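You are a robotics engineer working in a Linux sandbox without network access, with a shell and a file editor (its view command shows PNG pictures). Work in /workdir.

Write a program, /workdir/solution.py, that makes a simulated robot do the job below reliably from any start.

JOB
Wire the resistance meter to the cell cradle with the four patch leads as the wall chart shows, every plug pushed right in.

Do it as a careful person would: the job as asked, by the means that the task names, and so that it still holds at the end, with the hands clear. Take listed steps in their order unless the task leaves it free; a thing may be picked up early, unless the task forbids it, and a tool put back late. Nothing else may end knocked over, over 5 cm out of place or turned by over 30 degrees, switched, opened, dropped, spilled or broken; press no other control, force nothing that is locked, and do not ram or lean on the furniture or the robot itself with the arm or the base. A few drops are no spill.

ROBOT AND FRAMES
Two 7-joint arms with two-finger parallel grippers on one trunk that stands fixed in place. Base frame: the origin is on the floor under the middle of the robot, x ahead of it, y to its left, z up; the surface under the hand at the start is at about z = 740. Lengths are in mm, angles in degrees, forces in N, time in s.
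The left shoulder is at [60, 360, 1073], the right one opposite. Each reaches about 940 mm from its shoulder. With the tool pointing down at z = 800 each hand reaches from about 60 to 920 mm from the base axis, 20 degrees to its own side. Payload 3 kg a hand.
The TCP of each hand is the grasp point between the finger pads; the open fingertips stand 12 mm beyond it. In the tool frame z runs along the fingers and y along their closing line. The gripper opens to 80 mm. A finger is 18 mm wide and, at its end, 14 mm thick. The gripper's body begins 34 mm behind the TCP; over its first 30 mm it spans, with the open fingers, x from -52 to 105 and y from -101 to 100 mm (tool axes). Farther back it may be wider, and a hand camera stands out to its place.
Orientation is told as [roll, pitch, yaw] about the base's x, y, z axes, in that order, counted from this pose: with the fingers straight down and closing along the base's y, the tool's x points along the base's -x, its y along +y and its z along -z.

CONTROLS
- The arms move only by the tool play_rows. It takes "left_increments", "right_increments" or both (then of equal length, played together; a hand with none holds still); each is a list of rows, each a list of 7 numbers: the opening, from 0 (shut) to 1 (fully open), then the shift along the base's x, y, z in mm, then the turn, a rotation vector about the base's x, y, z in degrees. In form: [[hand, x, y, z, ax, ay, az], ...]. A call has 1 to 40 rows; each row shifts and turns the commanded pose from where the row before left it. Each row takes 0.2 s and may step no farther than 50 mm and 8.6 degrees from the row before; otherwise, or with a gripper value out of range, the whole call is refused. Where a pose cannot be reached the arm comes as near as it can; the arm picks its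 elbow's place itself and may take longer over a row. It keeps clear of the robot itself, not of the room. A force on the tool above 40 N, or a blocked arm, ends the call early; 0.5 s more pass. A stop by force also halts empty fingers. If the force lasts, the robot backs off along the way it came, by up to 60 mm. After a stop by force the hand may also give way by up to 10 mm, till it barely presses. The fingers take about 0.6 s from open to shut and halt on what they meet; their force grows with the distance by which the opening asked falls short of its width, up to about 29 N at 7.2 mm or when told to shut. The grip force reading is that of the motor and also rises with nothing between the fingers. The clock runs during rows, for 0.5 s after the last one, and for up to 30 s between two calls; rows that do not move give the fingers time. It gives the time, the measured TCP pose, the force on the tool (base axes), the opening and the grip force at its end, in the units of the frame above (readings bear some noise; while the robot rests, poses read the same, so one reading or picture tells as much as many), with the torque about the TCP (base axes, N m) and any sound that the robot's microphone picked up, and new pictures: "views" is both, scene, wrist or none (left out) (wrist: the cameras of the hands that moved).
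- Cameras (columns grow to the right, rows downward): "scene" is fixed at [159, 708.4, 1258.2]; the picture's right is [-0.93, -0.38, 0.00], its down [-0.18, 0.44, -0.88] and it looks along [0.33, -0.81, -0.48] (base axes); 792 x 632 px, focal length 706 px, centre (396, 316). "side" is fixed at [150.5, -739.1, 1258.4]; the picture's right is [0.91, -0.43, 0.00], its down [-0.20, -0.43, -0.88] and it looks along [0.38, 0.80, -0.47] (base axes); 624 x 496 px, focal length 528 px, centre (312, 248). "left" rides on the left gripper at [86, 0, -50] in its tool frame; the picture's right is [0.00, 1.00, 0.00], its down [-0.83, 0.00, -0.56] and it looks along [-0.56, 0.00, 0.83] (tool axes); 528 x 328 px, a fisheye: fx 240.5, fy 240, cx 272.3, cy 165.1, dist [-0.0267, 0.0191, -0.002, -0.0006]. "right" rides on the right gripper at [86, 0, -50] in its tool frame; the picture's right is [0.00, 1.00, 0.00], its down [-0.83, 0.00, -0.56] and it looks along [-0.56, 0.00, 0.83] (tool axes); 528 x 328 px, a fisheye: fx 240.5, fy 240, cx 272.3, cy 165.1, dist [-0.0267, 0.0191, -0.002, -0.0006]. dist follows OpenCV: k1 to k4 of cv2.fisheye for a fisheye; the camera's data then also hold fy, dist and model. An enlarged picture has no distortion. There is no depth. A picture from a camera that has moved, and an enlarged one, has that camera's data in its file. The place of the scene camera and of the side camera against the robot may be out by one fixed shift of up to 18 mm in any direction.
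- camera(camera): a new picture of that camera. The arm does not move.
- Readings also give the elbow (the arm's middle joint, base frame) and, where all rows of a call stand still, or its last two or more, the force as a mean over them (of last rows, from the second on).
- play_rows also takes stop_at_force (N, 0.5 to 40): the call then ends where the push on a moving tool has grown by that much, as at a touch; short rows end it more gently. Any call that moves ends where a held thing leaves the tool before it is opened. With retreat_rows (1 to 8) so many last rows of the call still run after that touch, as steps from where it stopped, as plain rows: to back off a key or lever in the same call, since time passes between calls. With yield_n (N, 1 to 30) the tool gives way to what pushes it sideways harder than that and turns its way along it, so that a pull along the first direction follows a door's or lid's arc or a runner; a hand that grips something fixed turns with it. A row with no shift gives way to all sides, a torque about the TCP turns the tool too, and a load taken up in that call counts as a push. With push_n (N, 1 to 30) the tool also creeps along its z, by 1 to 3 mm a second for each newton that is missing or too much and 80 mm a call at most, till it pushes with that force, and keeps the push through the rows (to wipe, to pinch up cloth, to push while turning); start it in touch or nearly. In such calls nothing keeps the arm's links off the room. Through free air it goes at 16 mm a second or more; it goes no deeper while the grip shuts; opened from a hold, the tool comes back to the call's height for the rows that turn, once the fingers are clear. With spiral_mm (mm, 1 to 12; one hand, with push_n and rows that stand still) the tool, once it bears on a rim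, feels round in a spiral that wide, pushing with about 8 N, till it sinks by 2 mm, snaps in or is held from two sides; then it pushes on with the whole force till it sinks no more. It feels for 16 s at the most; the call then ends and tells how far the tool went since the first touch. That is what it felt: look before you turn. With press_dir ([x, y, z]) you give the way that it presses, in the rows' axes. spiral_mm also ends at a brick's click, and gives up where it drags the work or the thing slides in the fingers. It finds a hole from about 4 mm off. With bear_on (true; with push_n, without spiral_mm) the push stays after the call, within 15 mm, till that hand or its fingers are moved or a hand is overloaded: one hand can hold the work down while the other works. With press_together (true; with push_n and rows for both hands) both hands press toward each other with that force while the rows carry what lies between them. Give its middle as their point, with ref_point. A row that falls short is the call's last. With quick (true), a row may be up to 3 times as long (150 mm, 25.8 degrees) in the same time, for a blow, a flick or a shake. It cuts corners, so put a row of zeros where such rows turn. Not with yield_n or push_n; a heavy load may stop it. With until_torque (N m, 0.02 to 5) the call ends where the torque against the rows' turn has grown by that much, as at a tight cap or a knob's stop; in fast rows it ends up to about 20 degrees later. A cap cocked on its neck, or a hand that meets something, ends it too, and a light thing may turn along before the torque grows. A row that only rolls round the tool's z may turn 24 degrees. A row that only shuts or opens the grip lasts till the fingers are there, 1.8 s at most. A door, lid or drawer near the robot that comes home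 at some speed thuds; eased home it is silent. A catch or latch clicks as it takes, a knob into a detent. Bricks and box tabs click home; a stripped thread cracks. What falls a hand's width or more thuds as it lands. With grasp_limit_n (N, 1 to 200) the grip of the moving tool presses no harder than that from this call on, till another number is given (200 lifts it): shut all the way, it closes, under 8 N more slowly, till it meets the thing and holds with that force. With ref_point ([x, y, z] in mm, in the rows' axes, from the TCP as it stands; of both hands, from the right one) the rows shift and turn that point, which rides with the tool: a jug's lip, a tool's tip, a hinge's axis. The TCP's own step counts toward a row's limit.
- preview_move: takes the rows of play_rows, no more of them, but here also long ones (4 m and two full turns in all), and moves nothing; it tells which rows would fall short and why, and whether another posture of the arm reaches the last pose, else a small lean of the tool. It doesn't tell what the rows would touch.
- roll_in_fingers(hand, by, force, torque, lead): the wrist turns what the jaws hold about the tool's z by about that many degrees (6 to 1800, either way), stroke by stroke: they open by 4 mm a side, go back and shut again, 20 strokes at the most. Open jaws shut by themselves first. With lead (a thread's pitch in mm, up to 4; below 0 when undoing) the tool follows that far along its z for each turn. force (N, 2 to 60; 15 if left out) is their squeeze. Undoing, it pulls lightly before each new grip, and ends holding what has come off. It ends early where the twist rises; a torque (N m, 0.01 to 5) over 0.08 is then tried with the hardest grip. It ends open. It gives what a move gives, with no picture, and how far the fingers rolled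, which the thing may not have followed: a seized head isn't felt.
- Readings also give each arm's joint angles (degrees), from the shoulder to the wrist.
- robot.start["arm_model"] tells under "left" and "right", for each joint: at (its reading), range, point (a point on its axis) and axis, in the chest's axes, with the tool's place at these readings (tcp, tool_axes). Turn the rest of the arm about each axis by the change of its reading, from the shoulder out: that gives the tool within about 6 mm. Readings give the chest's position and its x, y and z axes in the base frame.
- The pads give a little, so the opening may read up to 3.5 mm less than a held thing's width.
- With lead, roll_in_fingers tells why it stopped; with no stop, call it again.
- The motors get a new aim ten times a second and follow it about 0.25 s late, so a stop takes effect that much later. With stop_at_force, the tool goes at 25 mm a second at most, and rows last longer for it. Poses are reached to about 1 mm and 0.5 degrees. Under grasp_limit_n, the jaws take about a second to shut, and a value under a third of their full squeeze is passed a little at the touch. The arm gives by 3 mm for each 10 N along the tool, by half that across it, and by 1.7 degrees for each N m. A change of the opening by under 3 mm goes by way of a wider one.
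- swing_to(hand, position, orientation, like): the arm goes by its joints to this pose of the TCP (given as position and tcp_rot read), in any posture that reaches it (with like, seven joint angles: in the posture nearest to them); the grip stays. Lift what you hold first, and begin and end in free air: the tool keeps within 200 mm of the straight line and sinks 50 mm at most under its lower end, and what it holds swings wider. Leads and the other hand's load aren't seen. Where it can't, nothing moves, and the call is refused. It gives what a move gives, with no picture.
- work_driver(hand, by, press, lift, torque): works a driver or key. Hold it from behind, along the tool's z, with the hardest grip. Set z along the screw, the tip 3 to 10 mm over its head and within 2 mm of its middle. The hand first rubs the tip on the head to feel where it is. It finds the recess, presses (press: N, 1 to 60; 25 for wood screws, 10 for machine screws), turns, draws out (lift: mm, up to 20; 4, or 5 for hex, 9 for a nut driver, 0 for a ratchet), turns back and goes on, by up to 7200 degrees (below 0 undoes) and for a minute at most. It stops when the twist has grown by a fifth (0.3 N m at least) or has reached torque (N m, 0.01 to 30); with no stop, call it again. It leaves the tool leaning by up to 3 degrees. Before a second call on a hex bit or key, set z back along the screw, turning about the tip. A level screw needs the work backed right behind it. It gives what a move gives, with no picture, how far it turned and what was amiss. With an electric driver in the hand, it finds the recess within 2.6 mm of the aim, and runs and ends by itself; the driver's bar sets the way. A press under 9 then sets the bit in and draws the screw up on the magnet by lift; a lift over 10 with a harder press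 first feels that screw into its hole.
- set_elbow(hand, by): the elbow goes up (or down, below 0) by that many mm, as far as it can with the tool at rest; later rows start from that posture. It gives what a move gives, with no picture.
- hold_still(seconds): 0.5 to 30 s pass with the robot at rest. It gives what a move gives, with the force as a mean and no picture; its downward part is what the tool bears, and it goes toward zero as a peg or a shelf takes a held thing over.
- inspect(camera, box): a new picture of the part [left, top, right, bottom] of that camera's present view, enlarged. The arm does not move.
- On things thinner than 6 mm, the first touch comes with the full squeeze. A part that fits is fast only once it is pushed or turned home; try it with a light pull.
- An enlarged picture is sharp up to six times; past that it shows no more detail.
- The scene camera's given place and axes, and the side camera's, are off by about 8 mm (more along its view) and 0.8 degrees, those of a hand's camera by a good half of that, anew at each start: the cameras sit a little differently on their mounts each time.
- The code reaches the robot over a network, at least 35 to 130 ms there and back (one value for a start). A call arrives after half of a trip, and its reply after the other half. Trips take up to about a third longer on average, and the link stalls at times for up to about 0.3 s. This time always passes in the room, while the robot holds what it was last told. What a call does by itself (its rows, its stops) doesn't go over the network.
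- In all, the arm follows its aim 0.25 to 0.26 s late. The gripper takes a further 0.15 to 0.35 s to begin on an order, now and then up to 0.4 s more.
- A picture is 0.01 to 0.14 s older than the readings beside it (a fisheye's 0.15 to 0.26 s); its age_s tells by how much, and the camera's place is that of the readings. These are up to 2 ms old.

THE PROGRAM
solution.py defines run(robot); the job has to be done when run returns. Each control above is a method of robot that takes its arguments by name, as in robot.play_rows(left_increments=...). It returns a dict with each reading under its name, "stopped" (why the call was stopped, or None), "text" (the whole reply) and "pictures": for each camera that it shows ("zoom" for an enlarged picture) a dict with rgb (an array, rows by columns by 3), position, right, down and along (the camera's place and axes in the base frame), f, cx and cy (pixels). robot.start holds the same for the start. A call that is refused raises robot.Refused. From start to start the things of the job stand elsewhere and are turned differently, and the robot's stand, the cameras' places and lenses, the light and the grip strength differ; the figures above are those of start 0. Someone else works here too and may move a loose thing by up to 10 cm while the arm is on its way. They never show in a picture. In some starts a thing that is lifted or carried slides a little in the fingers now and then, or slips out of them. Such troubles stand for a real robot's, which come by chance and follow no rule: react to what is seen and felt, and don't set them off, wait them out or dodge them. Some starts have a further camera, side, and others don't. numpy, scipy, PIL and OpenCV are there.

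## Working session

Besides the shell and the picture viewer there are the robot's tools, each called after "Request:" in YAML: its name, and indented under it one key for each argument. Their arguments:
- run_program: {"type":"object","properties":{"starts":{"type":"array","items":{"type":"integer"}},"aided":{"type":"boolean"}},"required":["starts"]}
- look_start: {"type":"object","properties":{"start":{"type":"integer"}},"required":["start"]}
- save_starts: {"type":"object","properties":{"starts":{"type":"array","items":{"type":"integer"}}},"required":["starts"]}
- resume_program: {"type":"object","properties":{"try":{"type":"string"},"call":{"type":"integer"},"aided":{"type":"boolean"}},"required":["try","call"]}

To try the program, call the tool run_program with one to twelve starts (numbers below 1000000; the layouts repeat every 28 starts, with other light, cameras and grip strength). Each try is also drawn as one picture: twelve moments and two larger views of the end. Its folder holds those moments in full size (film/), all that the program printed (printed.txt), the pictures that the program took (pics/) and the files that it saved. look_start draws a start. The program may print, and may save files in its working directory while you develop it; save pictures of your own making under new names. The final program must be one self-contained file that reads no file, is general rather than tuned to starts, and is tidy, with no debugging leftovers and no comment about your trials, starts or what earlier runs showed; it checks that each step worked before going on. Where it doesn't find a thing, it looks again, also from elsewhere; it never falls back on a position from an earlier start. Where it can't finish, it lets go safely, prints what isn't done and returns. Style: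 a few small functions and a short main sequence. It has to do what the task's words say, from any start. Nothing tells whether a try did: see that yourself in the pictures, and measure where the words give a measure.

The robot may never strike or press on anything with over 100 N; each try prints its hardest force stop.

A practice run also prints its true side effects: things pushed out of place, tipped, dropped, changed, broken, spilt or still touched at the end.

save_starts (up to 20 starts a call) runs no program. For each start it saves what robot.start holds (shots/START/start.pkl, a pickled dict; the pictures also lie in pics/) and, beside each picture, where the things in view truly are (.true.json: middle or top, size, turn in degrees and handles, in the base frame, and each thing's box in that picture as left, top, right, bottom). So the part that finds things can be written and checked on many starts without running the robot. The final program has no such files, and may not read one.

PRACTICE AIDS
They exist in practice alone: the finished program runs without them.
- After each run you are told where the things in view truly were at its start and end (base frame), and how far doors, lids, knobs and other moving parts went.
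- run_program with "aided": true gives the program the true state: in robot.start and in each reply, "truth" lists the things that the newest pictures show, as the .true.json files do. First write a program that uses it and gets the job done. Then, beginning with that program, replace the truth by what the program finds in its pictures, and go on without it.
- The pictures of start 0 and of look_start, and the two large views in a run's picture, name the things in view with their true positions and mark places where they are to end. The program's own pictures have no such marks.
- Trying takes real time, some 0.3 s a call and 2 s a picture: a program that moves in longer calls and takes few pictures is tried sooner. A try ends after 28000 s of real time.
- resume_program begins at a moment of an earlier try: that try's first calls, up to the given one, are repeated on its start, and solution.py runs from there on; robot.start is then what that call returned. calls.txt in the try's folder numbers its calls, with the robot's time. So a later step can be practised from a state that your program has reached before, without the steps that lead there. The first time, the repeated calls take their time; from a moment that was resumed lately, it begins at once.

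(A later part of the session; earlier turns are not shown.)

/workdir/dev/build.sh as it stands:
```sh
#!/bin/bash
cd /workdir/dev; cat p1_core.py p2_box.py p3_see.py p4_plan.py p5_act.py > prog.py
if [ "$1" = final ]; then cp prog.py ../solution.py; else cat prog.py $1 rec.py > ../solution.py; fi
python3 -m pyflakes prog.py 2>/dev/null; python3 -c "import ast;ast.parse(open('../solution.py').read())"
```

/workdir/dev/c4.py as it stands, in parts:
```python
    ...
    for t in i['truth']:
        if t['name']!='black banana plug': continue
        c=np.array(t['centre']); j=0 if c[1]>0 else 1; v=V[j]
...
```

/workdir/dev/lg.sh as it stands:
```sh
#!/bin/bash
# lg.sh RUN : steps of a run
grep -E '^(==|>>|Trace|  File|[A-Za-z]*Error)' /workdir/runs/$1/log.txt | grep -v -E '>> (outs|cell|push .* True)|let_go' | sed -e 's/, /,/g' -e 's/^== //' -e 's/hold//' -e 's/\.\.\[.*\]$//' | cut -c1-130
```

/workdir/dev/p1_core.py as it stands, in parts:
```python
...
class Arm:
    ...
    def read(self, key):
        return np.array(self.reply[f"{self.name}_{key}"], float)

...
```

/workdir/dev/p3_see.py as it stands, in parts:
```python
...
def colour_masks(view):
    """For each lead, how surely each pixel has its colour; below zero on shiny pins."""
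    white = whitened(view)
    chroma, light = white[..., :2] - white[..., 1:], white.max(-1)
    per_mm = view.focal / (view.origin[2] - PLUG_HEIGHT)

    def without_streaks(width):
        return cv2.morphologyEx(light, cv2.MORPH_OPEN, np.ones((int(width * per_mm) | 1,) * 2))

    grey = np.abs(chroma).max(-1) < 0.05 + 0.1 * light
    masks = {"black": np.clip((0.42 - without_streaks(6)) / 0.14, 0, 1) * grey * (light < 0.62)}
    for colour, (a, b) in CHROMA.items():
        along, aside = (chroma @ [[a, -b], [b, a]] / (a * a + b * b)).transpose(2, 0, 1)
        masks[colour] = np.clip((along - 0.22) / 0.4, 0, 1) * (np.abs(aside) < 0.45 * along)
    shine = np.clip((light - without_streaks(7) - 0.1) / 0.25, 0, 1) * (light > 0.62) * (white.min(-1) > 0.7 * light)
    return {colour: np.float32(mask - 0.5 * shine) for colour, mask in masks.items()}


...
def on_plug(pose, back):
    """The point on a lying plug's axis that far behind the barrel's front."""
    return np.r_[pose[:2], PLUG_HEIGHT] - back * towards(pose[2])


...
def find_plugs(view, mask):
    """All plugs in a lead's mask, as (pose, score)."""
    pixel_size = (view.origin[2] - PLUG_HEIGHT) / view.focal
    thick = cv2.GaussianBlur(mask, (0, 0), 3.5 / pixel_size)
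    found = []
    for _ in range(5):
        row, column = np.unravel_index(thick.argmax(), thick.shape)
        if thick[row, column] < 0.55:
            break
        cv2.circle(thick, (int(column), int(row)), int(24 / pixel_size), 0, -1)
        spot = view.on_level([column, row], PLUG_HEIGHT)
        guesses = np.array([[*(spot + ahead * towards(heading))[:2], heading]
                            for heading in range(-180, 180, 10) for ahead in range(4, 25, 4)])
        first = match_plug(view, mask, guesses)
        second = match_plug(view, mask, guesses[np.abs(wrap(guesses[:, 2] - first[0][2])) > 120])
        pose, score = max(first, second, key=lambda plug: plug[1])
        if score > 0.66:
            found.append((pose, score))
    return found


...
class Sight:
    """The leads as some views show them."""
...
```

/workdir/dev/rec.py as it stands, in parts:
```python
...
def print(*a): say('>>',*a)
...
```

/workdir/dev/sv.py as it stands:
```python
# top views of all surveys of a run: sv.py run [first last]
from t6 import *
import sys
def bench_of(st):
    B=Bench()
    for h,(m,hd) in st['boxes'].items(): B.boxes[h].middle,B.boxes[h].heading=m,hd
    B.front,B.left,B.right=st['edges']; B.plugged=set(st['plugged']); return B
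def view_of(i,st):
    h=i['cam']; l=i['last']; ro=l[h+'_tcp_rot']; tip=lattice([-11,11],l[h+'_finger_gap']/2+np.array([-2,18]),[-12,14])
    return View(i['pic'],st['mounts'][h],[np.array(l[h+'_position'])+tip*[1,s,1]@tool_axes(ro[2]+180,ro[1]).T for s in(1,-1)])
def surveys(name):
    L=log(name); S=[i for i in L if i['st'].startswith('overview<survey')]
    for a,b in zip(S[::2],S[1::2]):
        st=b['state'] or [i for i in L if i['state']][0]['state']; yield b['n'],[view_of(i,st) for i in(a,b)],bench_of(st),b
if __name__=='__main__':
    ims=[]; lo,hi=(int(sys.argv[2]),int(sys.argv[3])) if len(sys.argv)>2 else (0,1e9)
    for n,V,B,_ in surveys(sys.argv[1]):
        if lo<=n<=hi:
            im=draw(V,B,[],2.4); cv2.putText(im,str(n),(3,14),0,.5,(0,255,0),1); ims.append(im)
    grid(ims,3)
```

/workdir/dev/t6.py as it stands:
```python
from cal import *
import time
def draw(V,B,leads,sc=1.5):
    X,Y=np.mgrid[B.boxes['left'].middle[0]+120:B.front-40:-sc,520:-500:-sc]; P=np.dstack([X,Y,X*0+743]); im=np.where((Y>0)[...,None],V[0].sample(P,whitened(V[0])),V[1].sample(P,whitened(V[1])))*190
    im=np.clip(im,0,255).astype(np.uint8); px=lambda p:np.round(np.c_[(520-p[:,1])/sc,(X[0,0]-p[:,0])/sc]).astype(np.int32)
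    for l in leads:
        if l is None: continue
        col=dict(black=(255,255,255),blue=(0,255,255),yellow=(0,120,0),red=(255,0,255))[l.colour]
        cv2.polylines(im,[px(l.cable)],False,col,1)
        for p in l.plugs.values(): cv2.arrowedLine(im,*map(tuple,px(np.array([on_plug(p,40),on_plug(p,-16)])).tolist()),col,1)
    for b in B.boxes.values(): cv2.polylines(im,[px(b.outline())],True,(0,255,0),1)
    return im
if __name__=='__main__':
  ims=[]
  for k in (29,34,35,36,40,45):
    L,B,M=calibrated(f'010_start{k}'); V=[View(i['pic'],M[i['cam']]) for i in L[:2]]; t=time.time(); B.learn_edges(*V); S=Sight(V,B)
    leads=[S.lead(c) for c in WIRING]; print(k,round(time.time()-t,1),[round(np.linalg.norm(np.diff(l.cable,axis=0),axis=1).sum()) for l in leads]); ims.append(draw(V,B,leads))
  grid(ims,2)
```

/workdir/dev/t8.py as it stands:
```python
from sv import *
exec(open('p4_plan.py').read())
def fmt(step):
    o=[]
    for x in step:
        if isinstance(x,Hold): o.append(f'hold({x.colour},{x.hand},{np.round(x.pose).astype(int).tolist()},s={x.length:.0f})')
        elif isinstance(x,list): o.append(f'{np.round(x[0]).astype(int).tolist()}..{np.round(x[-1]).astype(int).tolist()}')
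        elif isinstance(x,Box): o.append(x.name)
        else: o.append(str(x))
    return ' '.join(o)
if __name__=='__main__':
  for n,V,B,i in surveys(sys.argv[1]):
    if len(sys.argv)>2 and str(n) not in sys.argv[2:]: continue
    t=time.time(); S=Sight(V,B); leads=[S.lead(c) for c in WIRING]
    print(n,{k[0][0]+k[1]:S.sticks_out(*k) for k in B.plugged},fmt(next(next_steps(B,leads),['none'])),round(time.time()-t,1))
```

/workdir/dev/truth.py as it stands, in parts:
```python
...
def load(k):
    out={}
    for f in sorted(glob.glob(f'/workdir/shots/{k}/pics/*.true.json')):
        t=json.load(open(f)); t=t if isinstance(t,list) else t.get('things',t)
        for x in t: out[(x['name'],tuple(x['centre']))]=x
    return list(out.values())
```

View /tmp/m1.png

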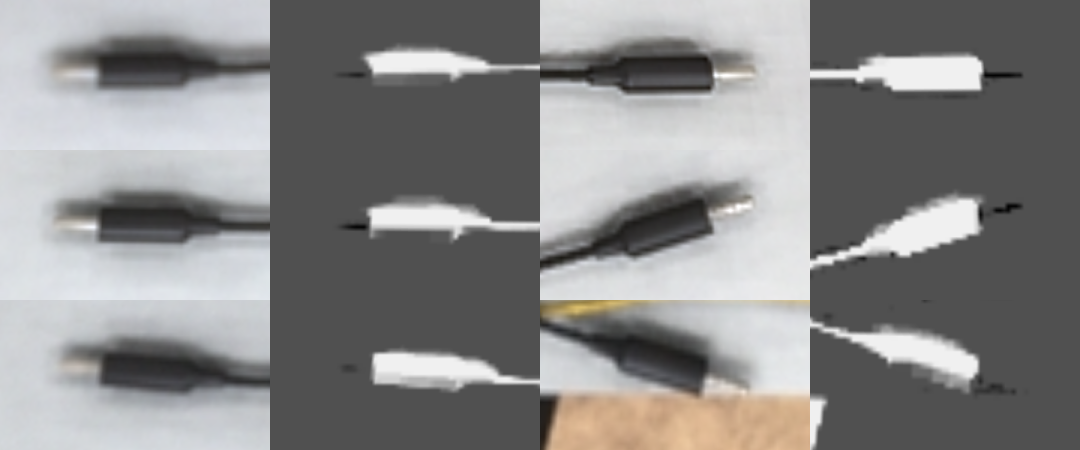

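```bash
cd /workdir/dev; cat > c5.py <<'E'
# scores of true and false plugs; c5.py variant
from sv import *
import sys,pickle,os
src=open('p3_see.py').read().replace('score > 0.66','score > 0.4')
for a,b in eval(sys.argv[1]): assert a in src; src=src.replace(a,b)
exec(src)
cols=sys.argv[2].split(',')
if not os.path.exists('/tmp/sv.pkl'):
    D=[]
    for run in '019_start0 019_start2 019_start5 019_start8 020_start2 020_start8 020_start17 021_start8'.split():
        L=log(run); S=[i for i in L if i['st'].startswith('overview<survey')]
        for k,(a,b) in enumerate(zip(S[::2],S[1::2])):
            if k<26 and k%2==0: D.append((run,a,b,b['state'] or [i for i in L if i['state']][0]['state']))
    pickle.dump(D,open('/tmp/sv.pkl','wb'))
D=pickle.load(open('/tmp/sv.pkl','rb')); true={c:[] for c in cols}; false={c:[] for c in cols}; errs={c:[] for c in cols}
for run,a,b,st in D:
    B=bench_of(st); V=[view_of(i,st) for i in(a,b)]; S=Sight(V,B); T=a['truth']+b['truth']
    for c in cols:
        loose=[]
        for p in {tuple(t['centre']) for t in T if t['name']==c+' banana plug'}:
            if p[2]<770 and all(np.linalg.norm(np.subtract(p,q))>3 for q in loose): loose.append(np.array(p))
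        found=[plug for view,masks,seen in zip(S.views,S.masks,S.seen) for plug in find_plugs(view,masks[c]*seen)]
        for p in loose:
            ok=[(s,np.linalg.norm(on_plug(f,12)[:2]-p[:2])) for f,s in found if np.linalg.norm(on_plug(f,12)[:2]-p[:2])<9]
            true[c].append((round(float(max(ok)[0]),2) if ok else 0,run[2]+run[9:],b['n'])); errs[c]+=[max(ok)[1]] if ok else []
        for f,s in found:
            if all(np.linalg.norm(on_plug(f,14)[:2]-p[:2])>=20 for p in loose): false[c].append((round(float(s),2),run[2]+run[9:],b['n']))
for c in cols: print(c,len(true[c]),'err',np.percentile(errs[c],[50,95]).round(1),'\n true',sorted(true[c])[:14],'\n false',sorted(false[c])[::-1][:12])
E
time python3 c5.py '[]' black,blue,yellow,red | tr -d "' "
```

```text
black102err[1.24.6]
true[(0.56,98,273),(0.57,98,227),(0.6,08,69),(0.6,08,277),(0.6,98,193),(0.61,08,144),(0.62,08,174),(0.62,08,200),(0.63,18,4),(0.64,017,56),(0.64,08,120),(0.64,08,244),(0.65,08,90),(0.67,017,78)]
false[(0.57,90,119),(0.55,90,233),(0.54,95,349),(0.54,95,204),(0.52,017,271),(0.49,90,40),(0.47,95,204),(0.47,017,417),(0.47,017,417),(0.46,02,338),(0.45,02,338),(0.45,02,171)]
blue118err[1.12.5]
true[(0.7,017,417),(0.81,08,299),(0.82,017,300),(0.82,017,484),(0.83,08,252),(0.83,95,137),(0.84,90,79),(0.84,95,40),(0.85,017,336),(0.85,95,107),(0.85,95,165),(0.86,08,98),(0.86,08,152),(0.86,18,12)]
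false[(0.61,98,273),(0.56,98,273),(0.55,90,193),(0.55,017,196),(0.54,90,155),(0.53,98,227),(0.53,98,127),(0.53,08,299),(0.53,08,244),(0.53,08,98),(0.53,02,95),(0.52,95,308)]
yellow123err[1.53.9]
true[(0.74,08,252),(0.75,08,208),(0.75,18,12),(0.76,08,98),(0.76,08,152),(0.78,08,299),(0.78,18,4),(0.78,98,127),(0.78,98,160),(0.78,98,227),(0.78,98,273),(0.79,08,69),(0.79,08,90),(0.79,08,120)]
false[(0.53,95,308),(0.52,95,266),(0.51,95,427),(0.5,95,384),(0.5,95,349),(0.5,017,196),(0.5,017,114),(0.49,95,165),(0.49,95,69),(0.49,90,435),(0.49,90,394),(0.49,90,357)]
red129err[1.33.7]
true[(0.72,90,314),(0.77,017,233),(0.77,017,271),(0.77,017,300),(0.77,017,336),(0.79,017,447),(0.79,08,152),(0.79,92,205),(0.8,02,55),(0.8,02,131),(0.8,02,171),(0.8,92,172),(0.81,02,95),(0.81,18,12)]
false[(0.64,95,107),(0.63,95,165),(0.61,08,144),(0.59,95,204),(0.58,08,244),(0.55,017,336),(0.54,95,308),(0.54,90,233),(0.54,02,131),(0.53,98,273),(0.53,90,273),(0.53,18,12)]
real	0m57.058s
user	0m56.726s
sys	0m1.302s
```

```bash
cd /workdir/dev; (for v in '0.48 - without_streaks(6)) / 0.14' '0.54 - without_streaks(6)) / 0.14' '0.56 - without_streaks(6)) / 0.28' ; do echo $v; python3 c5.py "[('0.42 - without_streaks(6)) / 0.14','$v')]" black | tr -d "' "; done) > /tmp/a.txt & (for v in '0.50 - without_streaks(6)) / 0.08' '0.52 - without_streaks(6)) / 0.2' '0.60 - without_streaks(6)) / 0.2' ; do echo $v; python3 c5.py "[('0.42 - without_streaks(6)) / 0.14','$v')]" black | tr -d "' "; done) > /tmp/b.txt; wait; cat /tmp/a.txt /tmp/b.txt | cut -c1-170
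```

```text
0.48 - without_streaks(6)) / 0.14
black102err[1.13.9]
true[(0.7,98,227),(0.7,98,273),(0.71,08,144),(0.71,98,193),(0.72,017,56),(0.73,02,55),(0.73,08,69),(0.73,08,200),(0.73,92,48),(0.74,017,78),(0.74,18,4),(0.75,017,155),(0.
false[(0.65,90,40),(0.6,90,233),(0.59,95,40),(0.58,02,95),(0.58,017,417),(0.57,017,417),(0.55,95,204),(0.55,90,40),(0.55,017,300),(0.55,017,233),(0.54,017,374),(0.54,017,
0.54 - without_streaks(6)) / 0.14
black102err[1.23.3]
true[(0,017,271),(0.63,98,193),(0.66,02,95),(0.66,92,48),(0.7,02,55),(0.72,017,155),(0.73,08,200),(0.74,017,56),(0.74,017,78),(0.74,017,114),(0.74,95,204),(0.75,017,56),(
false[(0.71,95,40),(0.71,95,40),(0.71,90,40),(0.7,90,40),(0.7,90,40),(0.7,017,56),(0.69,95,308),(0.69,95,308),(0.69,90,357),(0.69,90,357),(0.69,017,56),(0.68,90,394)]
0.56 - without_streaks(6)) / 0.28
black102err[1.13.9]
true[(0.66,98,227),(0.67,08,200),(0.67,98,273),(0.68,017,155),(0.68,08,144),(0.68,08,277),(0.68,92,48),(0.68,92,92),(0.68,98,193),(0.69,017,78),(0.69,02,55),(0.69,02,95),
false[(0.59,90,40),(0.57,90,233),(0.55,95,204),(0.55,02,95),(0.54,95,137),(0.54,95,40),(0.54,02,338),(0.52,95,349),(0.52,95,69),(0.52,08,277),(0.52,08,174),(0.51,95,40)]
0.50 - without_streaks(6)) / 0.08
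black102err[1.23.6]
true[(0,017,271),(0.62,017,155),(0.67,02,95),(0.68,92,48),(0.72,02,55),(0.75,017,114),(0.76,017,56),(0.76,017,56),(0.76,017,78),(0.76,017,114),(0.76,017,300),(0.76,017,30
false[(0.74,90,40),(0.74,90,40),(0.72,95,40),(0.72,95,40),(0.72,90,394),(0.72,90,394),(0.72,90,357),(0.72,90,357),(0.72,90,40),(0.71,90,119),(0.71,90,119),(0.7,95,308)]
0.52 - without_streaks(6)) / 0.2
black102err[1.14.]
true[(0.69,98,227),(0.7,92,48),(0.7,98,273),(0.71,08,144),(0.71,08,200),(0.71,98,193),(0.72,017,56),(0.72,017,155),(0.72,02,55),(0.72,02,95),(0.72,08,277),(0.73,017,78),(
false[(0.63,90,40),(0.59,90,233),(0.58,18,12),(0.57,95,40),(0.57,02,95),(0.56,95,40),(0.56,017,417),(0.56,017,417),(0.55,95,204),(0.55,90,40),(0.55,90,40),(0.55,02,338)]
0.60 - without_streaks(6)) / 0.2
black102err[1.13.]
true[(0,017,271),(0.62,02,95),(0.63,92,48),(0.67,02,55),(0.69,017,155),(0.7,95,204),(0.71,017,78),(0.71,017,78),(0.71,017,114),(0.71,08,200),(0.72,017,56),(0.72,017,56),(
false[(0.71,017,56),(0.71,017,56),(0.7,90,40),(0.7,90,40),(0.7,017,78),(0.7,017,78),(0.69,95,40),(0.69,95,40),(0.68,08,174),(0.68,08,174),(0.68,017,114),(0.68,017,114)]
```

```bash
cd /workdir/dev; sed -i 's|(0.42 - without_streaks(6)) / 0.14|(0.52 - without_streaks(6)) / 0.2|; s/score > 0.66/score > 0.65/' p3_see.py; python3 t8.py 020_start2 2>&1 | tail -2 | sed 's/np.float64//g' | cut -c1-250; ./build.sh
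```

```text
359 {'lyellow': (-0.5), 'rblue': (-0.5), 'lblue': (0.5), 'rblack': (-3.0), 'lblack': (-2.5), 'ryellow': (0.5), 'lred': (-0.5)} plug_in hold(red,right,[333, -191, 756, -64, 34],s=0) 0.9
380 {'rblack': (-2.5), 'lblack': (-2.5), 'rblue': (-0.5), 'lblue': (0.5), 'ryellow': (1.0), 'lyellow': (-1.0), 'rred': (-1.0), 'lred': (0.0)} none 1.4
```

Request:
run_program:
  starts: [6,12,17,18]
  aided: true

```text
start 6: the program ran to its end; ended at 993 s after 401 calls; force stops 0; side effects: none; picture: runs/022_start6/film.png
truly, at the start (base frame, mm): red patch lead middle [400.0, -72.0, 742.0]; red banana plug middle [398.0, 187.0, 746.0], turned 0.0 degrees; red banana plug middle [399.0, -331.0, 746.0], turned 0.0 degrees; yellow patch lead middle [353.0, 20.0, 743.0]; yellow banana plug middle [384.0, 274.0, 746.0], turned -7.0 degrees; yellow banana plug middle [313.0, -233.0, 746.0], turned -13.0 degrees; blue patch lead middle [496.0, 49.0, 742.0]; blue banana plug middle [539.0, 304.0, 746.0], turned -10.0 degrees; blue banana plug middle [450.0, -207.0, 746.0], turned -10.0 degrees; black patch lead middle [331.0, -59.0, 743.0]; black banana plug middle [335.0, 199.0, 746.0], turned -2.0 degrees; black banana plug middle [321.0, -316.0, 746.0], turned -3.0 degrees; cell cradle middle [535.0, -180.0, 795.0], turned -90.0 degrees; resistance meter middle [535.0, 70.0, 798.0], turned -90.0 degrees; blue relay middle [513.0, -443.0, 773.0], turned -90.0 degrees; blue relay middle [463.0, -443.0, 773.0], turned -90.0 degrees
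truly, at the end (base frame, mm): red patch lead middle [382.0, -63.0, 760.0]; red banana plug middle [474.0, 124.0, 785.0], turned -90.0 degrees; red banana plug middle [475.0, -235.0, 785.0], turned -89.0 degrees; yellow patch lead middle [404.0, -32.0, 764.0]; yellow banana plug middle [474.0, 88.0, 785.0], turned -91.0 degrees; yellow banana plug middle [474.0, -198.0, 785.0], turned 89.0 degrees; blue patch lead middle [395.0, -16.0, 757.0]; blue banana plug middle [474.0, 52.0, 785.0], turned -90.0 degrees; blue banana plug middle [474.0, -163.0, 785.0], turned -90.0 degrees; black patch lead middle [374.0, -54.0, 759.0]; black banana plug middle [474.0, 16.0, 785.0], turned -91.0 degrees; black banana plug middle [474.0, -127.0, 785.0], turned 91.0 degrees; cell cradle middle [536.0, -181.0, 795.0], turned -90.0 degrees; resistance meter middle [535.0, 70.0, 797.0], turned -90.0 degrees; red blade fuse middle [420.0, -443.0, 765.0], turned -90.0 degrees; orange blade fuse middle [383.0, -443.0, 765.0], turned -90.0 degrees

start 12: the program ran to its end; ended at 912 s after 387 calls; force stops 0; side effects: none; picture: runs/022_start12/film.png
truly, at the start (base frame, mm): red patch lead middle [357.0, 136.0, 742.0]; red banana plug middle [324.0, 393.0, 746.0], turned 7.0 degrees; red banana plug middle [387.0, -121.0, 746.0], turned 7.0 degrees; yellow patch lead middle [283.0, 23.0, 742.0]; yellow banana plug middle [277.0, 282.0, 746.0], turned 1.0 degrees; yellow banana plug middle [286.0, -236.0, 746.0], turned 1.0 degrees; blue patch lead middle [463.0, 24.0, 742.0]; blue banana plug middle [451.0, 282.0, 746.0], turned 2.0 degrees; blue banana plug middle [472.0, -235.0, 746.0], turned 3.0 degrees; black patch lead middle [416.0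, 64.0, 742.0]; black banana plug middle [420.0, 323.0, 746.0], turned -1.0 degrees; black banana plug middle [409.0, -195.0, 746.0], turned -1.0 degrees; resistance meter middle [535.0, 170.0, 797.0], turned -90.0 degrees; cell cradle middle [499.0, -58.0, 795.0], turned -95.0 degrees; blue relay middle [513.0, -343.0, 773.0], turned -90.0 degrees
truly, at the end (base frame, mm): red patch lead middle [374.0, 48.0, 764.0]; red banana plug middle [474.0, 224.0, 785.0], turned -90.0 degrees; red banana plug middle [474.0, -112.0, 785.0], turned -91.0 degrees; yellow patch lead middle [353.0, 48.0, 759.0]; yellow banana plug middle [474.0, 188.0, 785.0], turned -90.0 degrees; yellow banana plug middle [474.0, -76.0, 785.0], turned 93.0 degrees; blue patch lead middle [344.0, 47.0, 759.0]; blue banana plug middle [474.0, 152.0, 785.0], turned -89.0 degrees; blue banana plug middle [474.0, -40.0, 785.0], turned 89.0 degrees; black patch lead middle [412.0, -12.0, 774.0]; black banana plug middle [474.0, 116.0, 785.0], turned -90.0 degrees; black banana plug middle [474.0, -4.0, 785.0], turned 98.0 degrees; resistance meter middle [535.0, 170.0, 797.0], turned -90.0 degrees; red blade fuse middle [420.0, -343.0, 765.0], turned -90.0 degrees; blue relay middle [463.0, -343.0, 773.0], turned -90.0 degrees; orange blade fuse middle [383.0, -343.0, 765.0], turned -90.0 degrees

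start 17: the program ran to its end; ended at 2166 s after 874 calls; force stops 8, the hardest at 72 N; side effects: none; picture: runs/022_start17/film.png
truly, at the start (base frame, mm): red patch lead middle [421.0, 86.0, 742.0]; red banana plug middle [442.0, 344.0, 746.0], turned -5.0 degrees; red banana plug middle [396.0, -172.0, 746.0], turned -5.0 degrees; yellow patch lead middle [355.0, 120.0, 742.0]; yellow banana plug middle [397.0, 373.0, 746.0], turned -9.0 degrees; yellow banana plug middle [320.0, -133.0, 746.0], turned -1.0 degrees; blue patch lead middle [468.0, -62.0, 743.0]; blue banana plug middle [400.0, 183.0, 746.0], turned 27.0 degrees; blue banana plug middle [499.0, -318.0, 746.0], turned 6.0 degrees; black patch lead middle [309.0, -1.0, 744.0]; black banana plug middle [338.0, 249.0, 746.0], turned -1.0 degrees; black banana plug middle [306.0, -248.0, 746.0], turned 17.0 degrees; cell cradle middle [493.0, -127.0, 795.0], turned -90.0 degrees; resistance meter middle [535.0, 120.0, 797.0], turned -90.0 degrees; blue relay middle [513.0, -393.0, 773.0], turned -90.0 degrees; blue relay middle [463.0, -393.0, 773.0], turned -90.0 degrees
truly, at the end (base frame, mm): red patch lead middle [393.0, -45.0, 768.0]; red banana plug middle [352.0, 166.0, 746.0], turned 16.0 degrees; red banana plug middle [474.0, -179.0, 785.0], turned -89.0 degrees; yellow patch lead middle [385.0, -33.0, 772.0]; yellow banana plug middle [428.0, 50.0, 785.0], turned -49.0 degrees; yellow banana plug middle [437.0, -84.0, 749.0], turned 165.0 degrees; blue patch lead middle [345.0, -167.0, 764.0]; blue banana plug middle [451.0, 22.0, 785.0], turned 126.0 degrees; blue banana plug middle [304.0, -229.0, 746.0], turned -76.0 degrees; black patch lead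 middle [455.0, -186.0, 762.0]; black banana plug middle [474.0, -6.0, 785.0], turned -51.0 degrees; black banana plug middle [430.0, -255.0, 748.0], turned 156.0 degrees; resistance meter middle [487.0, 75.0, 797.0], turned -51.0 degrees; cell cradle middle [534.0, -125.0, 795.0], turned -89.0 degrees; red blade fuse middle [420.0, -393.0, 765.0], turned -90.0 degrees; orange blade fuse middle [383.0, -393.0, 765.0], turned -90.0 degrees

start 18: the program ran to its end; ended at 750 s after 362 calls; force stops 0; side effects: none; picture: runs/022_start18/film.png
truly, at the start (base frame, mm): red patch lead middle [337.0, 54.0, 742.0]; red banana plug middle [336.0, 308.0, 746.0], turned -2.0 degrees; red banana plug middle [374.0, -191.0, 746.0], turned -8.0 degrees; yellow patch lead middle [285.0, 2.0, 742.0]; yellow banana plug middle [278.0, 261.0, 746.0], turned 1.0 degrees; yellow banana plug middle [290.0, -257.0, 746.0], turned 1.0 degrees; blue patch lead middle [486.0, -90.0, 742.0]; blue banana plug middle [425.0, 161.0, 746.0], turned 13.0 degrees; blue banana plug middle [542.0, -343.0, 746.0], turned 19.0 degrees; black patch lead middle [377.0, 44.0, 743.0]; black banana plug middle [415.0, 299.0, 746.0], turned -9.0 degrees; black banana plug middle [334.0, -211.0, 746.0], turned -5.0 degrees; resistance meter middle [535.0, 70.0, 797.0], turned -90.0 degrees; blue relay middle [513.0, -443.0, 773.0], turned -90.0 degrees; blue relay middle [463.0, -443.0, 773.0], turned -90.0 degrees; blue relay middle [513.0, -507.0, 773.0], turned -90.0 degrees
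truly, at the end (base frame, mm): red patch lead middle [331.0, -42.0, 746.0]; red banana plug middle [334.0, 206.0, 746.0], turned 9.0 degrees; red banana plug middle [315.0, -281.0, 747.0], turned -12.0 degrees; yellow patch lead middle [356.0, -59.0, 760.0]; yellow banana plug middle [474.0, 88.0, 785.0], turned -90.0 degrees; yellow banana plug middle [474.0, -196.0, 785.0], turned 86.0 degrees; blue patch lead middle [338.0, -51.0, 745.0]; blue banana plug middle [356.0, 205.0, 746.0], turned 2.0 degrees; blue banana plug middle [309.0, -296.0, 746.0], turned -149.0 degrees; black patch lead middle [408.0, 0.0, 757.0]; black banana plug middle [474.0, 16.0, 785.0], turned -90.0 degrees; black banana plug middle [474.0, -124.0, 785.0], turned 90.0 degrees; cell cradle middle [536.0, -178.0, 795.0], turned -90.0 degrees; resistance meter middle [535.0, 70.0, 797.0], turned -90.0 degrees; red blade fuse middle [420.0, -443.0, 765.0], turned -90.0 degrees; blue relay middle [463.0, -443.0, 773.0], turned -90.0 degrees
```

```bash
cd /workdir/dev; for r in 6 12; do ./lg.sh 022_start$r; echo; done; ./lg.sh 022_start18 | uniq -c | cut -c6-; echo; ./lg.sh 022_start17 | uniq -c | cut -c6- | head -50
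```

```text
#28 unhook meter (blue,left,[539,304,755,80,15],s=13) [329,257,795,100,15]
#35 touch right meter [450,22,849,-90,-8]
#55 touch right cradle [444,-217,782,0,34]
#68 touch right cradle [445,-217,782,0,34]
#85 shift_plug (blue,left,[328,261,755,112,15],s=527) [347,-75,1255,90,15]
#105 shift_plug (blue,right,[372,-34,754,-79,15],s=116) [337,60,905,-90,15]
#123 shift_plug (red,right,[398,-331,755,-91,15],s=13) [364,-287,795,-78,15]
#142 shift_plug (red,left,[402,171,757,100,-15],s=22) [291,173,797,100,-15]
#161 plug_in (blue,left,[339,383,756,92,34],s=0)
>> push meter False -0.2
#183 shift_plug (blue,right,[323,-26,757,-106,15],s=13) [299,-32,797,-100,15]
#200 plug_in (blue,right,[297,-24,756,-94,34],s=0)
>> push cradle False 9.0
>> the blue plug does not go into the cradle
#224 plug_in (blue,right,[288,-43,756,-57,34],s=0)
#243 plug_in (black,right,[321,-308,756,-95,34],s=0)
#262 plug_in (black,left,[337,194,756,98,34],s=0)
#282 shift_plug (red,right,[364,-290,755,-74,15],s=13) [297,-287,795,-90,15]
#301 plug_in (yellow,left,[389,265,756,90,34],s=0)
#321 shift_plug (yellow,right,[300,-186,757,-95,15],s=13) [349,-257,797,-100,15]
#339 plug_in (yellow,right,[349,-252,756,-96,34],s=0)
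#360 plug_in (red,left,[286,189,756,118,34],s=0)
>> push meter False -0.4
#381 plug_in (red,right,[293,-287,756,-112,34],s=0)

#24 touch right cradle [407,-64,782,-4,34]
#40 touch right cradle [438,-112,782,-2,34]
#58 unhook cradle (blue,right,[469,-230,755,-112,15],s=13) [348,-182,795,-100,15]
#65 touch left cradle [484,-10,849,90,-8]
#89 touch right cradle [439,-99,782,-2,34]
#107 shift_plug (blue,right,[348,-187,755,-88,15],s=527) [346,165,1255,-90,15]
#127 shift_plug (red,right,[371,-26,754,-75,15],s=107) [346,75,896,-90,15]
#143 shift_plug (black,left,[421,323,753,88,0],s=13) [328,272,793,100,0]
#161 shift_plug (black,right,[409,-197,753,-90,0],s=13) [385,-188,793,-30,0]
#181 plug_in (black,right,[377,-187,756,-44,34],s=0)
#202 plug_in (black,left,[323,264,756,115,34],s=0)
#223 plug_in (yellow,right,[284,-228,756,-88,34],s=0)
#245 plug_in (yellow,left,[274,274,756,78,34],s=0)
#266 shift_plug (red,left,[368,3,754,37,30],s=55) [329,-18,844,150,30]
#282 shift_plug (blue,left,[394,231,756,37,30],s=13) [306,317,796,90,30]
#300 plug_in (red,left,[323,394,756,107,34],s=0)
#321 plug_in (red,right,[336,-41,756,2,34],s=0)
#342 plug_in (blue,left,[305,313,756,89,34],s=0)
#363 plug_in (blue,right,[336,-185,756,-94,34],s=0)
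>> push cradle False 5.8
>> push cradle False 4.2

 1 #28 unhook cradle (blue,right,[547,-365,755,-76,15],s=-10) [344,-325,795,-100,15]
 1 #35 touch left cradle [483,-130,849,90,-8]
 1 #59 touch right cradle [438,-217,782,-2,34]
 1 #77 shift_plug (blue,right,[347,-311,755,-86,15],s=527) [346,135,1255,-90,15]
 1 #96 shift_plug (red,right,[374,-190,757,-96,-15],s=13) [296,-167,797,-90,-15]
 1 #114 plug_in (black,left,[415,291,756,82,34],s=0)
 1 #138 shift_plug (red,right,[297,-172,755,-108,15],s=13) [373,-268,795,-10,15]
 1 #156 shift_plug (black,right,[333,-202,756,-89,15],s=-10) [296,-190,796,-90,15]
 1 #173 shift_plug (black,right,[304,-186,756,-81,15],s=-10) [344,-220,796,-100,15]
 1 #190 plug_in (yellow,left,[278,253,756,93,34],s=0)
 1 #211 shift_plug (black,right,[336,-217,756,-104,15],s=-10) [304,-190,796,-100,15]
 1 #228 shift_plug (black,right,[318,-168,757,-94,15],s=13) [348,-182,797,-100,15]
 1 #246 plug_in (black,right,[349,-173,756,-94,34],s=0)
 1 #267 shift_plug (yellow,right,[258,-224,754,-68,15],s=78) [298,-171,867,-30,15]
 1 #285 plug_in (yellow,right,[346,-211,756,-32,34],s=0)
30 >> no lead can be taken
 1 >> Not done: [('meter','blue'),('meter','red'),('cradle','blue'),('cradle','red')]

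 1 #24 touch right cradle [402,-127,782,1,34]
 1 #44 unhook cradle (blue,right,[498,-316,755,-94,15],s=13) [358,-287,795,-90,15]
 1 #51 touch left cradle [484,-77,849,90,-8]
 1 #75 touch right cradle [439,-171,782,-2,34]
 1 #94 shift_plug (blue,right,[359,-291,755,-76,15],s=527) [338,150,1255,-90,15]
 1 #113 shift_plug (red,left,[441,345,755,86,15],s=527) [338,30,1255,90,15]
 1 #132 shift_plug (blue,left,[372,191,755,97,0],s=13) [298,182,795,90,0]
 1 #151 shift_plug (red,right,[354,-47,757,-94,15],s=5) [363,-194,797,-10,15]
 1 #177 shift_plug (black,right,[305,-246,757,-76,15],s=527) [344,136,1257,-80,15]
 1 #197 shift_plug (black,right,[424,-298,755,-78,15],s=13) [298,-272,795,-90,15]
 1 #214 plug_in (black,right,[297,-265,756,-93,34],s=0)
 1 #234 shift_plug (black,left,[326,207,757,115,15],s=13) [300,212,797,100,15]
 1 #251 plug_in (black,left,[303,207,756,120,34],s=0)
 1 #272 plug_in (blue,right,[345,-288,756,-81,34],s=0)
 1 #292 shift_plug (blue,left,[351,215,757,86,15],s=13) [300,212,797,100,15]
 1 #309 plug_in (blue,left,[302,206,756,102,34],s=0)
 1 #330 plug_in (yellow,left,[395,368,756,83,34],s=0)
 1 #349 shift_plug (yellow,right,[325,-135,757,-77,15],s=13) [330,-242,797,-100,15]
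 1 >> the right hand did not get to [ 330. -242.  797.]
 1 #366 shift_plug (yellow,right,[329,-163,756,-72,15],s=-10) [336,-280,796,-100,15]
 1 #392 unplug left yellow
 1 >> the left hand did not get to [439. 139. 835.]
 1 >> a plug has come out
 1 #418 unplug right black
 1 #441 unplug right blue
 1 #465 shift_plug (black,right,[318,-267,757,-72,15],s=527) [334,136,1257,-80,15]
 1 #508 shift_plug (blue,right,[355,-255,755,-65,15],s=527) [338,165,1255,-90,15]
 1 >> the right hand did not get to [ 339.  165. 1255.]
 1 #535 shift_plug (blue,right,[313,-254,754,-106,15],s=377) [318,30,1165,-90,15]
 1 >> the right hand did not get to [ 318.   30. 1165.]
 1 #560 shift_plug (black,right,[448,-306,754,-71,15],s=398) [338,165,1186,-90,15]
 1 >> the right hand did not get to [ 339.  165. 1186.]
 1 #585 shift_plug (black,right,[431,-250,752,-121,0],s=339) [338,165,1126,-90,0]
 1 >> the fingers were stopped above the black lead
 1 #604 shift_plug (black,right,[427,-256,752,-126,0],s=65) [334,-184,852,-10,0]
 1 >> the fingers were stopped above the black lead
 1 #623 plug_in (red,right,[339,-319,756,-92,34],s=0)
 1 #652 shift_plug (red,left,[367,158,753,102,0],s=13) [350,167,793,100,0]
 1 >> the left hand did not get to [367. 158. 808.]
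 1 #667 shift_plug (red,left,[367,158,755,97,15],s=13) [350,167,795,100,15]
 1 >> the left hand did not get to [367. 158. 810.]
 1 #682 shift_plug (red,left,[369,154,755,98,-15],s=13) [350,152,795,100,-15]
 1 >> the left hand did not get to [369. 154. 810.]
 1 #696 shift_plug (red,left,[369,163,755,98,-15],s=5) [349,160,795,100,-15]
 1 >> the left hand did not get to [369. 163. 810.]
 1 #711 shift_plug (red,left,[371,146,753,98,0],s=22) [352,143,793,100,0]
 1 >> the left hand did not get to [371. 146. 808.]
 1 #726 shift_plug (red,left,[372,147,755,98,-15],s=22) [352,158,795,100,-15]
 1 >> the left hand did not get to [372. 147. 810.]
 1 #741 shift_plug (red,left,[371,157,753,96,0],s=13) [350,167,793,100,0]
```

```bash
cd /workdir/dev; python3 sv.py 022_start18 70 310
```

```text
(no output)
```

View /tmp/m1.png

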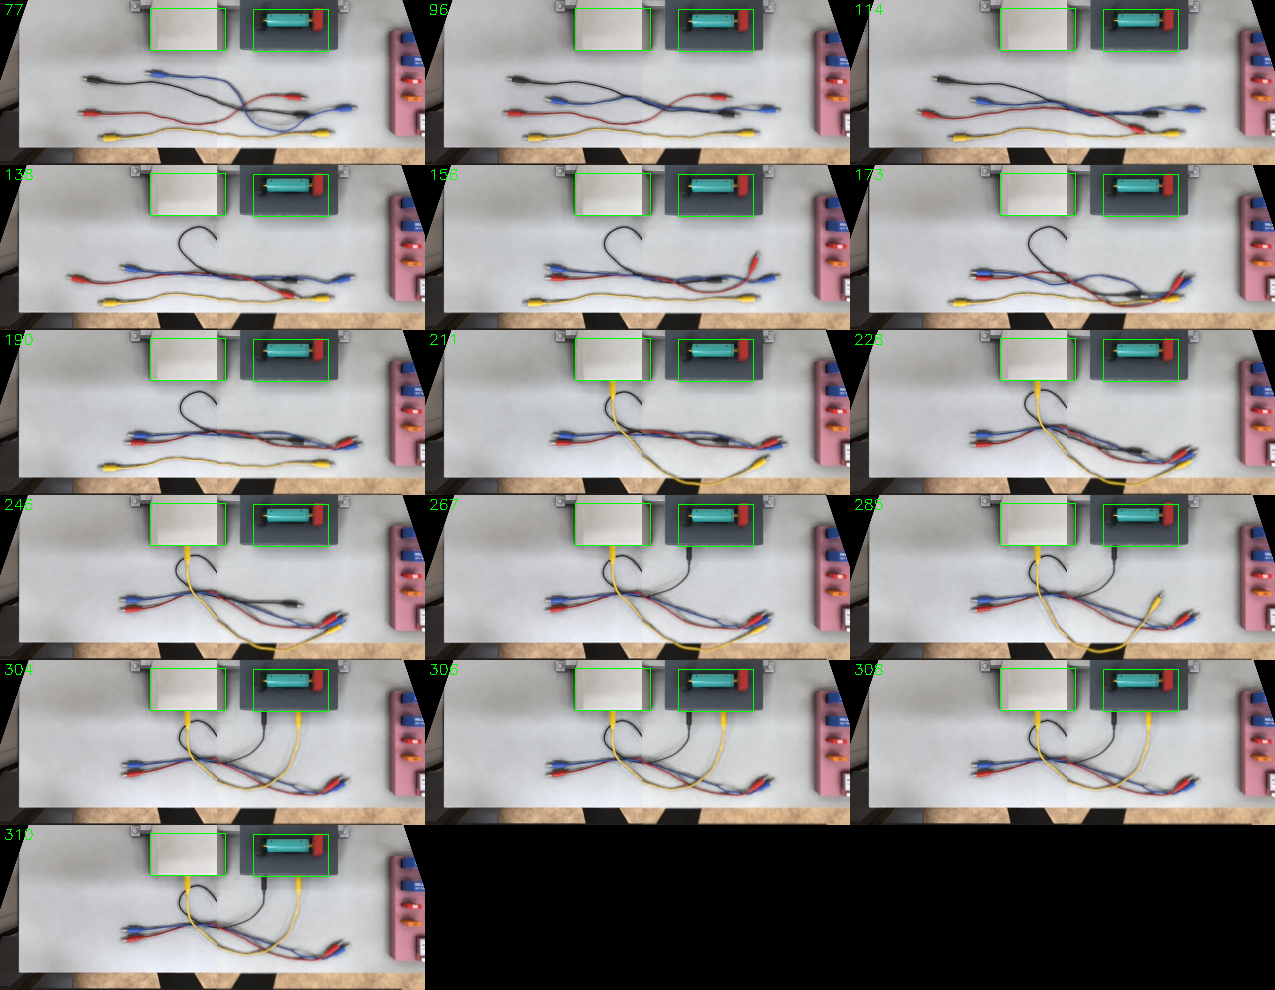

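```bash
cd /workdir/dev; python3 sv.py 022_start17 90 430; grep -n -E 'STOP' ../runs/022_start17/log.txt | grep -v -E 'sank|as much as' | cut -c1-220 | head; sed -n '/== #349 /,/== #418 /p' ../runs/022_start17/log.txt | grep -v -E 'overview|pic ' | sed -E 's/ q\[[^]]*\] e[0-9]+//' | cut -c1-135
```

```text
84:#78 t171 r [466.0,-171.9,780.5] h-2 l34 F[-16,-2,11] g14.0 q[-7,24,28,143,-128,27,-37] e1330 back_cradle  STOP  F passed its limit at 40 N (the readings are from after the
463:#394 t925 l [439.3,141.7,870.2] h1 l31 F[-3,1,5] g20.0 q[22,4,3,150,-102,13,-56] e1379 travel<take_plugged<unplug  STOP  F passed its limit at 72 N (the readings are from after the
844:#671 t1768 l [364.2,160.6,827.9] h98 l15 F[-1,1,-1] g73.3 q[26,5,9,155,-22,32,-27] e1381 look_down<overview<survey  STOP  F passed its limit at 40 N (the readings are from after the
864:#684 t1792 l [380.9,148.5,865.9] h87 l-13 F[-2,-1,3] g59.6 q[45,-3,-9,162,36,15,-91] e1393 travel<take<shift_plug  STOP  F passed its limit at 42 N (the readings are from after the
960:#744 t1909 l [372.1,156.8,821.6] h96 l0 F[0,0,0] g59.8 q[32,5,1,160,1,15,-52] e1383 travel<take<shift_plug  STOP  F passed its limit at 40 N (the readings are from after the
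984:#759 t1940 l [370.0,165.5,821.3] h96 l0 F[0,0,0] g60.0 q[30,4,2,162,-1,14,-51] e1380 travel<take<shift_plug  STOP  F passed its limit at 40 N (the readings are from after the
1135:#858 t2133 l [354.7,157.8,833.4] h106 l33 F[-24,-7,54] g59.5 q[23,12,18,144,-26,57,-12] e1370 travel<take<plug_in  STOP  F passed its limit at 40 N (the readings are from after the
1158:#872 t2160 l [359.5,163.4,826.1] h100 l15 F[1,0,0] g59.6 q[27,5,8,155,-21,33,-25] e1382 travel<take<shift_plug  STOP  F passed its limit at 40 N (the readings are from after the
== #349 shift_plug hold(yellow,right,[325, -135, 757, -77, 15],s=13) [330, -242, 797, -100, 15]..[330, -242, 757, -100, 15]
#350 t836 l [469.8,471.1,929.9] h60 l20 F[0,-1,1] g79.7 work_with<take<shift_plug  
#351 t839 r [323.7,-134.6,811.8] h-76 l15 F[0,0,0] g59.5 travel<take<shift_plug  
#353 t842 r [324.4,-135.4,771.7] h-76 l15 F[0,0,0] g19.3 take<shift_plug  
#354 t845 r [324.8,-134.2,757.7] h-76 l15 F[1,0,1] g20.0 take<shift_plug  
#355 t851 r [325.5,-134.0,757.6] h-76 l15 F[3,1,2] g11.7 grip<take<shift_plug  
#356 t852 r [324.7,-134.5,767.9] h-76 l15 F[0,0,-1] g11.3 carry<lay_down<shift_plug  STOP  F changed by as much as was asked; the comma
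#357 t854 r [327.9,-158.8,776.8] h-82 l15 F[4,3,0] g11.0 travel<carry<lay_down  STOP  F changed by as much as was asked; the commanded 
>> the right hand did not get to [ 330. -242.  797.]
== #357 let_go
#358 t857 r [323.7,-137.1,800.8] h-77 l15 F[-1,0,0] g10.9 let_go  
#359 t858 r [324.1,-137.3,771.3] h-77 l15 F[1,-1,1] g10.9 put_down<let_go  
#360 t860 r [325.3,-136.6,757.8] h-77 l15 F[4,1,1] g10.9 put_down<let_go  
#361 t862 r [326.5,-135.9,758.2] h-77 l15 F[0,0,0] g19.8 grip<put_down<let_go  
#362 t864 r [323.4,-137.3,806.8] h-76 l15 F[0,0,0] g19.7 put_down<let_go  
>> cell 1.8
>> outs {('left', 'blue'): np.float64(-1.5), ('right', 'black'): np.float64(0.0), ('right', 'blue'): np.float64(1.5), ('left', 'yellow'
== #366 shift_plug hold(yellow,right,[329, -163, 756, -72, 15],s=-10) [336, -280, 796, -100, 15]..[336, -280, 756, -100, 15]
#367 t874 l [469.4,470.1,930.3] h60 l20 F[0,-1,-1] g79.7 work_with<take<shift_plug  
#368 t878 r [326.5,-166.0,809.3] h-72 l16 F[0,0,0] g59.6 travel<take<shift_plug  
#370 t881 r [328.9,-167.5,769.4] h-72 l16 F[0,0,0] g19.6 take<shift_plug  
#371 t882 r [330.1,-164.2,770.4] h-72 l16 F[0,0,0] g19.6 take<shift_plug  
#372 t885 r [329.8,-163.6,757.8] h-72 l16 F[0,0,2] g19.6 take<shift_plug  
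#373 t886 r [330.3,-163.5,757.8] h-72 l16 F[1,0,2] g2.1 grip<take<shift_plug  
#374 t888 r [329.7,-164.0,799.2] h-72 l16 F[0,0,0] g2.1 carry<lay_down<shift_plug  
#375 t894 r [334.4,-281.9,795.6] h-100 l15 F[0,0,0] g2.1 travel<carry<lay_down  
#376 t896 r [334.6,-281.9,785.7] h-100 l15 F[0,0,0] g2.1 lay_down<shift_plug  
#377 t897 r [334.6,-281.8,770.6] h-100 l15 F[-1,0,0] g2.1 put_down<lay_down<shift_plug  
#378 t899 r [335.2,-281.7,757.0] h-100 l15 F[0,0,0] g2.1 put_down<lay_down<shift_plug  
#379 t900 r [335.2,-281.7,756.5] h-100 l15 F[0,0,1] g19.8 grip<put_down<lay_down  
#380 t901 r [334.3,-281.4,805.2] h-100 l15 F[0,0,0] g20.1 put_down<lay_down<shift_plug  
>> cell 1.7
>> outs {('left', 'blue'): np.float64(-0.5), ('right', 'black'): np.float64(0.5), ('right', 'blue'): np.float64(1.5), ('left', 'yellow'
>> cell 1.6
>> outs {('left', 'blue'): np.float64(1.0), ('right', 'black'): np.float64(11.5), ('right', 'blue'): np.float64(2.5), ('left', 'yellow'
>> cell 0.5
>> outs {('left', 'blue'): np.float64(0.0), ('right', 'black'): np.float64(-2.5), ('right', 'blue'): np.float64(1.5), ('left', 'yellow'
== #392 unplug left yellow
#393 t922 r [468.2,-471.5,929.3] h-60 l20 F[-2,5,-2] g80.0 work_with<take_plugged<unplug  
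#394 t925 l [439.3,141.7,870.2] h1 l31 F[-3,1,5] g20.0 travel<take_plugged<unplug  STOP  F passed its limit at 72 N (the readings are f
>> the left hand did not get to [439. 139. 835.]
== #394 let_go
>> cell 2.0
>> outs {('left', 'blue'): None, ('right', 'black'): np.float64(0.0), ('right', 'blue'): np.float64(1.5), ('left', 'yellow'): None, ('l
>> cell 1.9
>> outs {('left', 'blue'): None, ('right', 'black'): np.float64(1.0), ('right', 'blue'): np.float64(3.5), ('left', 'yellow'): None, ('l
>> cell 0.7
>> outs {('left', 'blue'): None, ('right', 'black'): np.float64(-1.0), ('right', 'blue'): np.float64(1.0), ('left', 'yellow'): None, ('
>> a plug has come out
== #406 let_go
>> cell 1.6
>> outs {('right', 'black'): np.float64(0.0), ('right', 'blue'): np.float64(1.5)}
>> cell 1.8
>> outs {('right', 'black'): np.float64(0.5), ('right', 'blue'): np.float64(3.5)}
>> cell 1.2
>> outs {('right', 'black'): np.float64(0.0), ('right', 'blue'): np.float64(1.5)}
== #418 unplug right black
```

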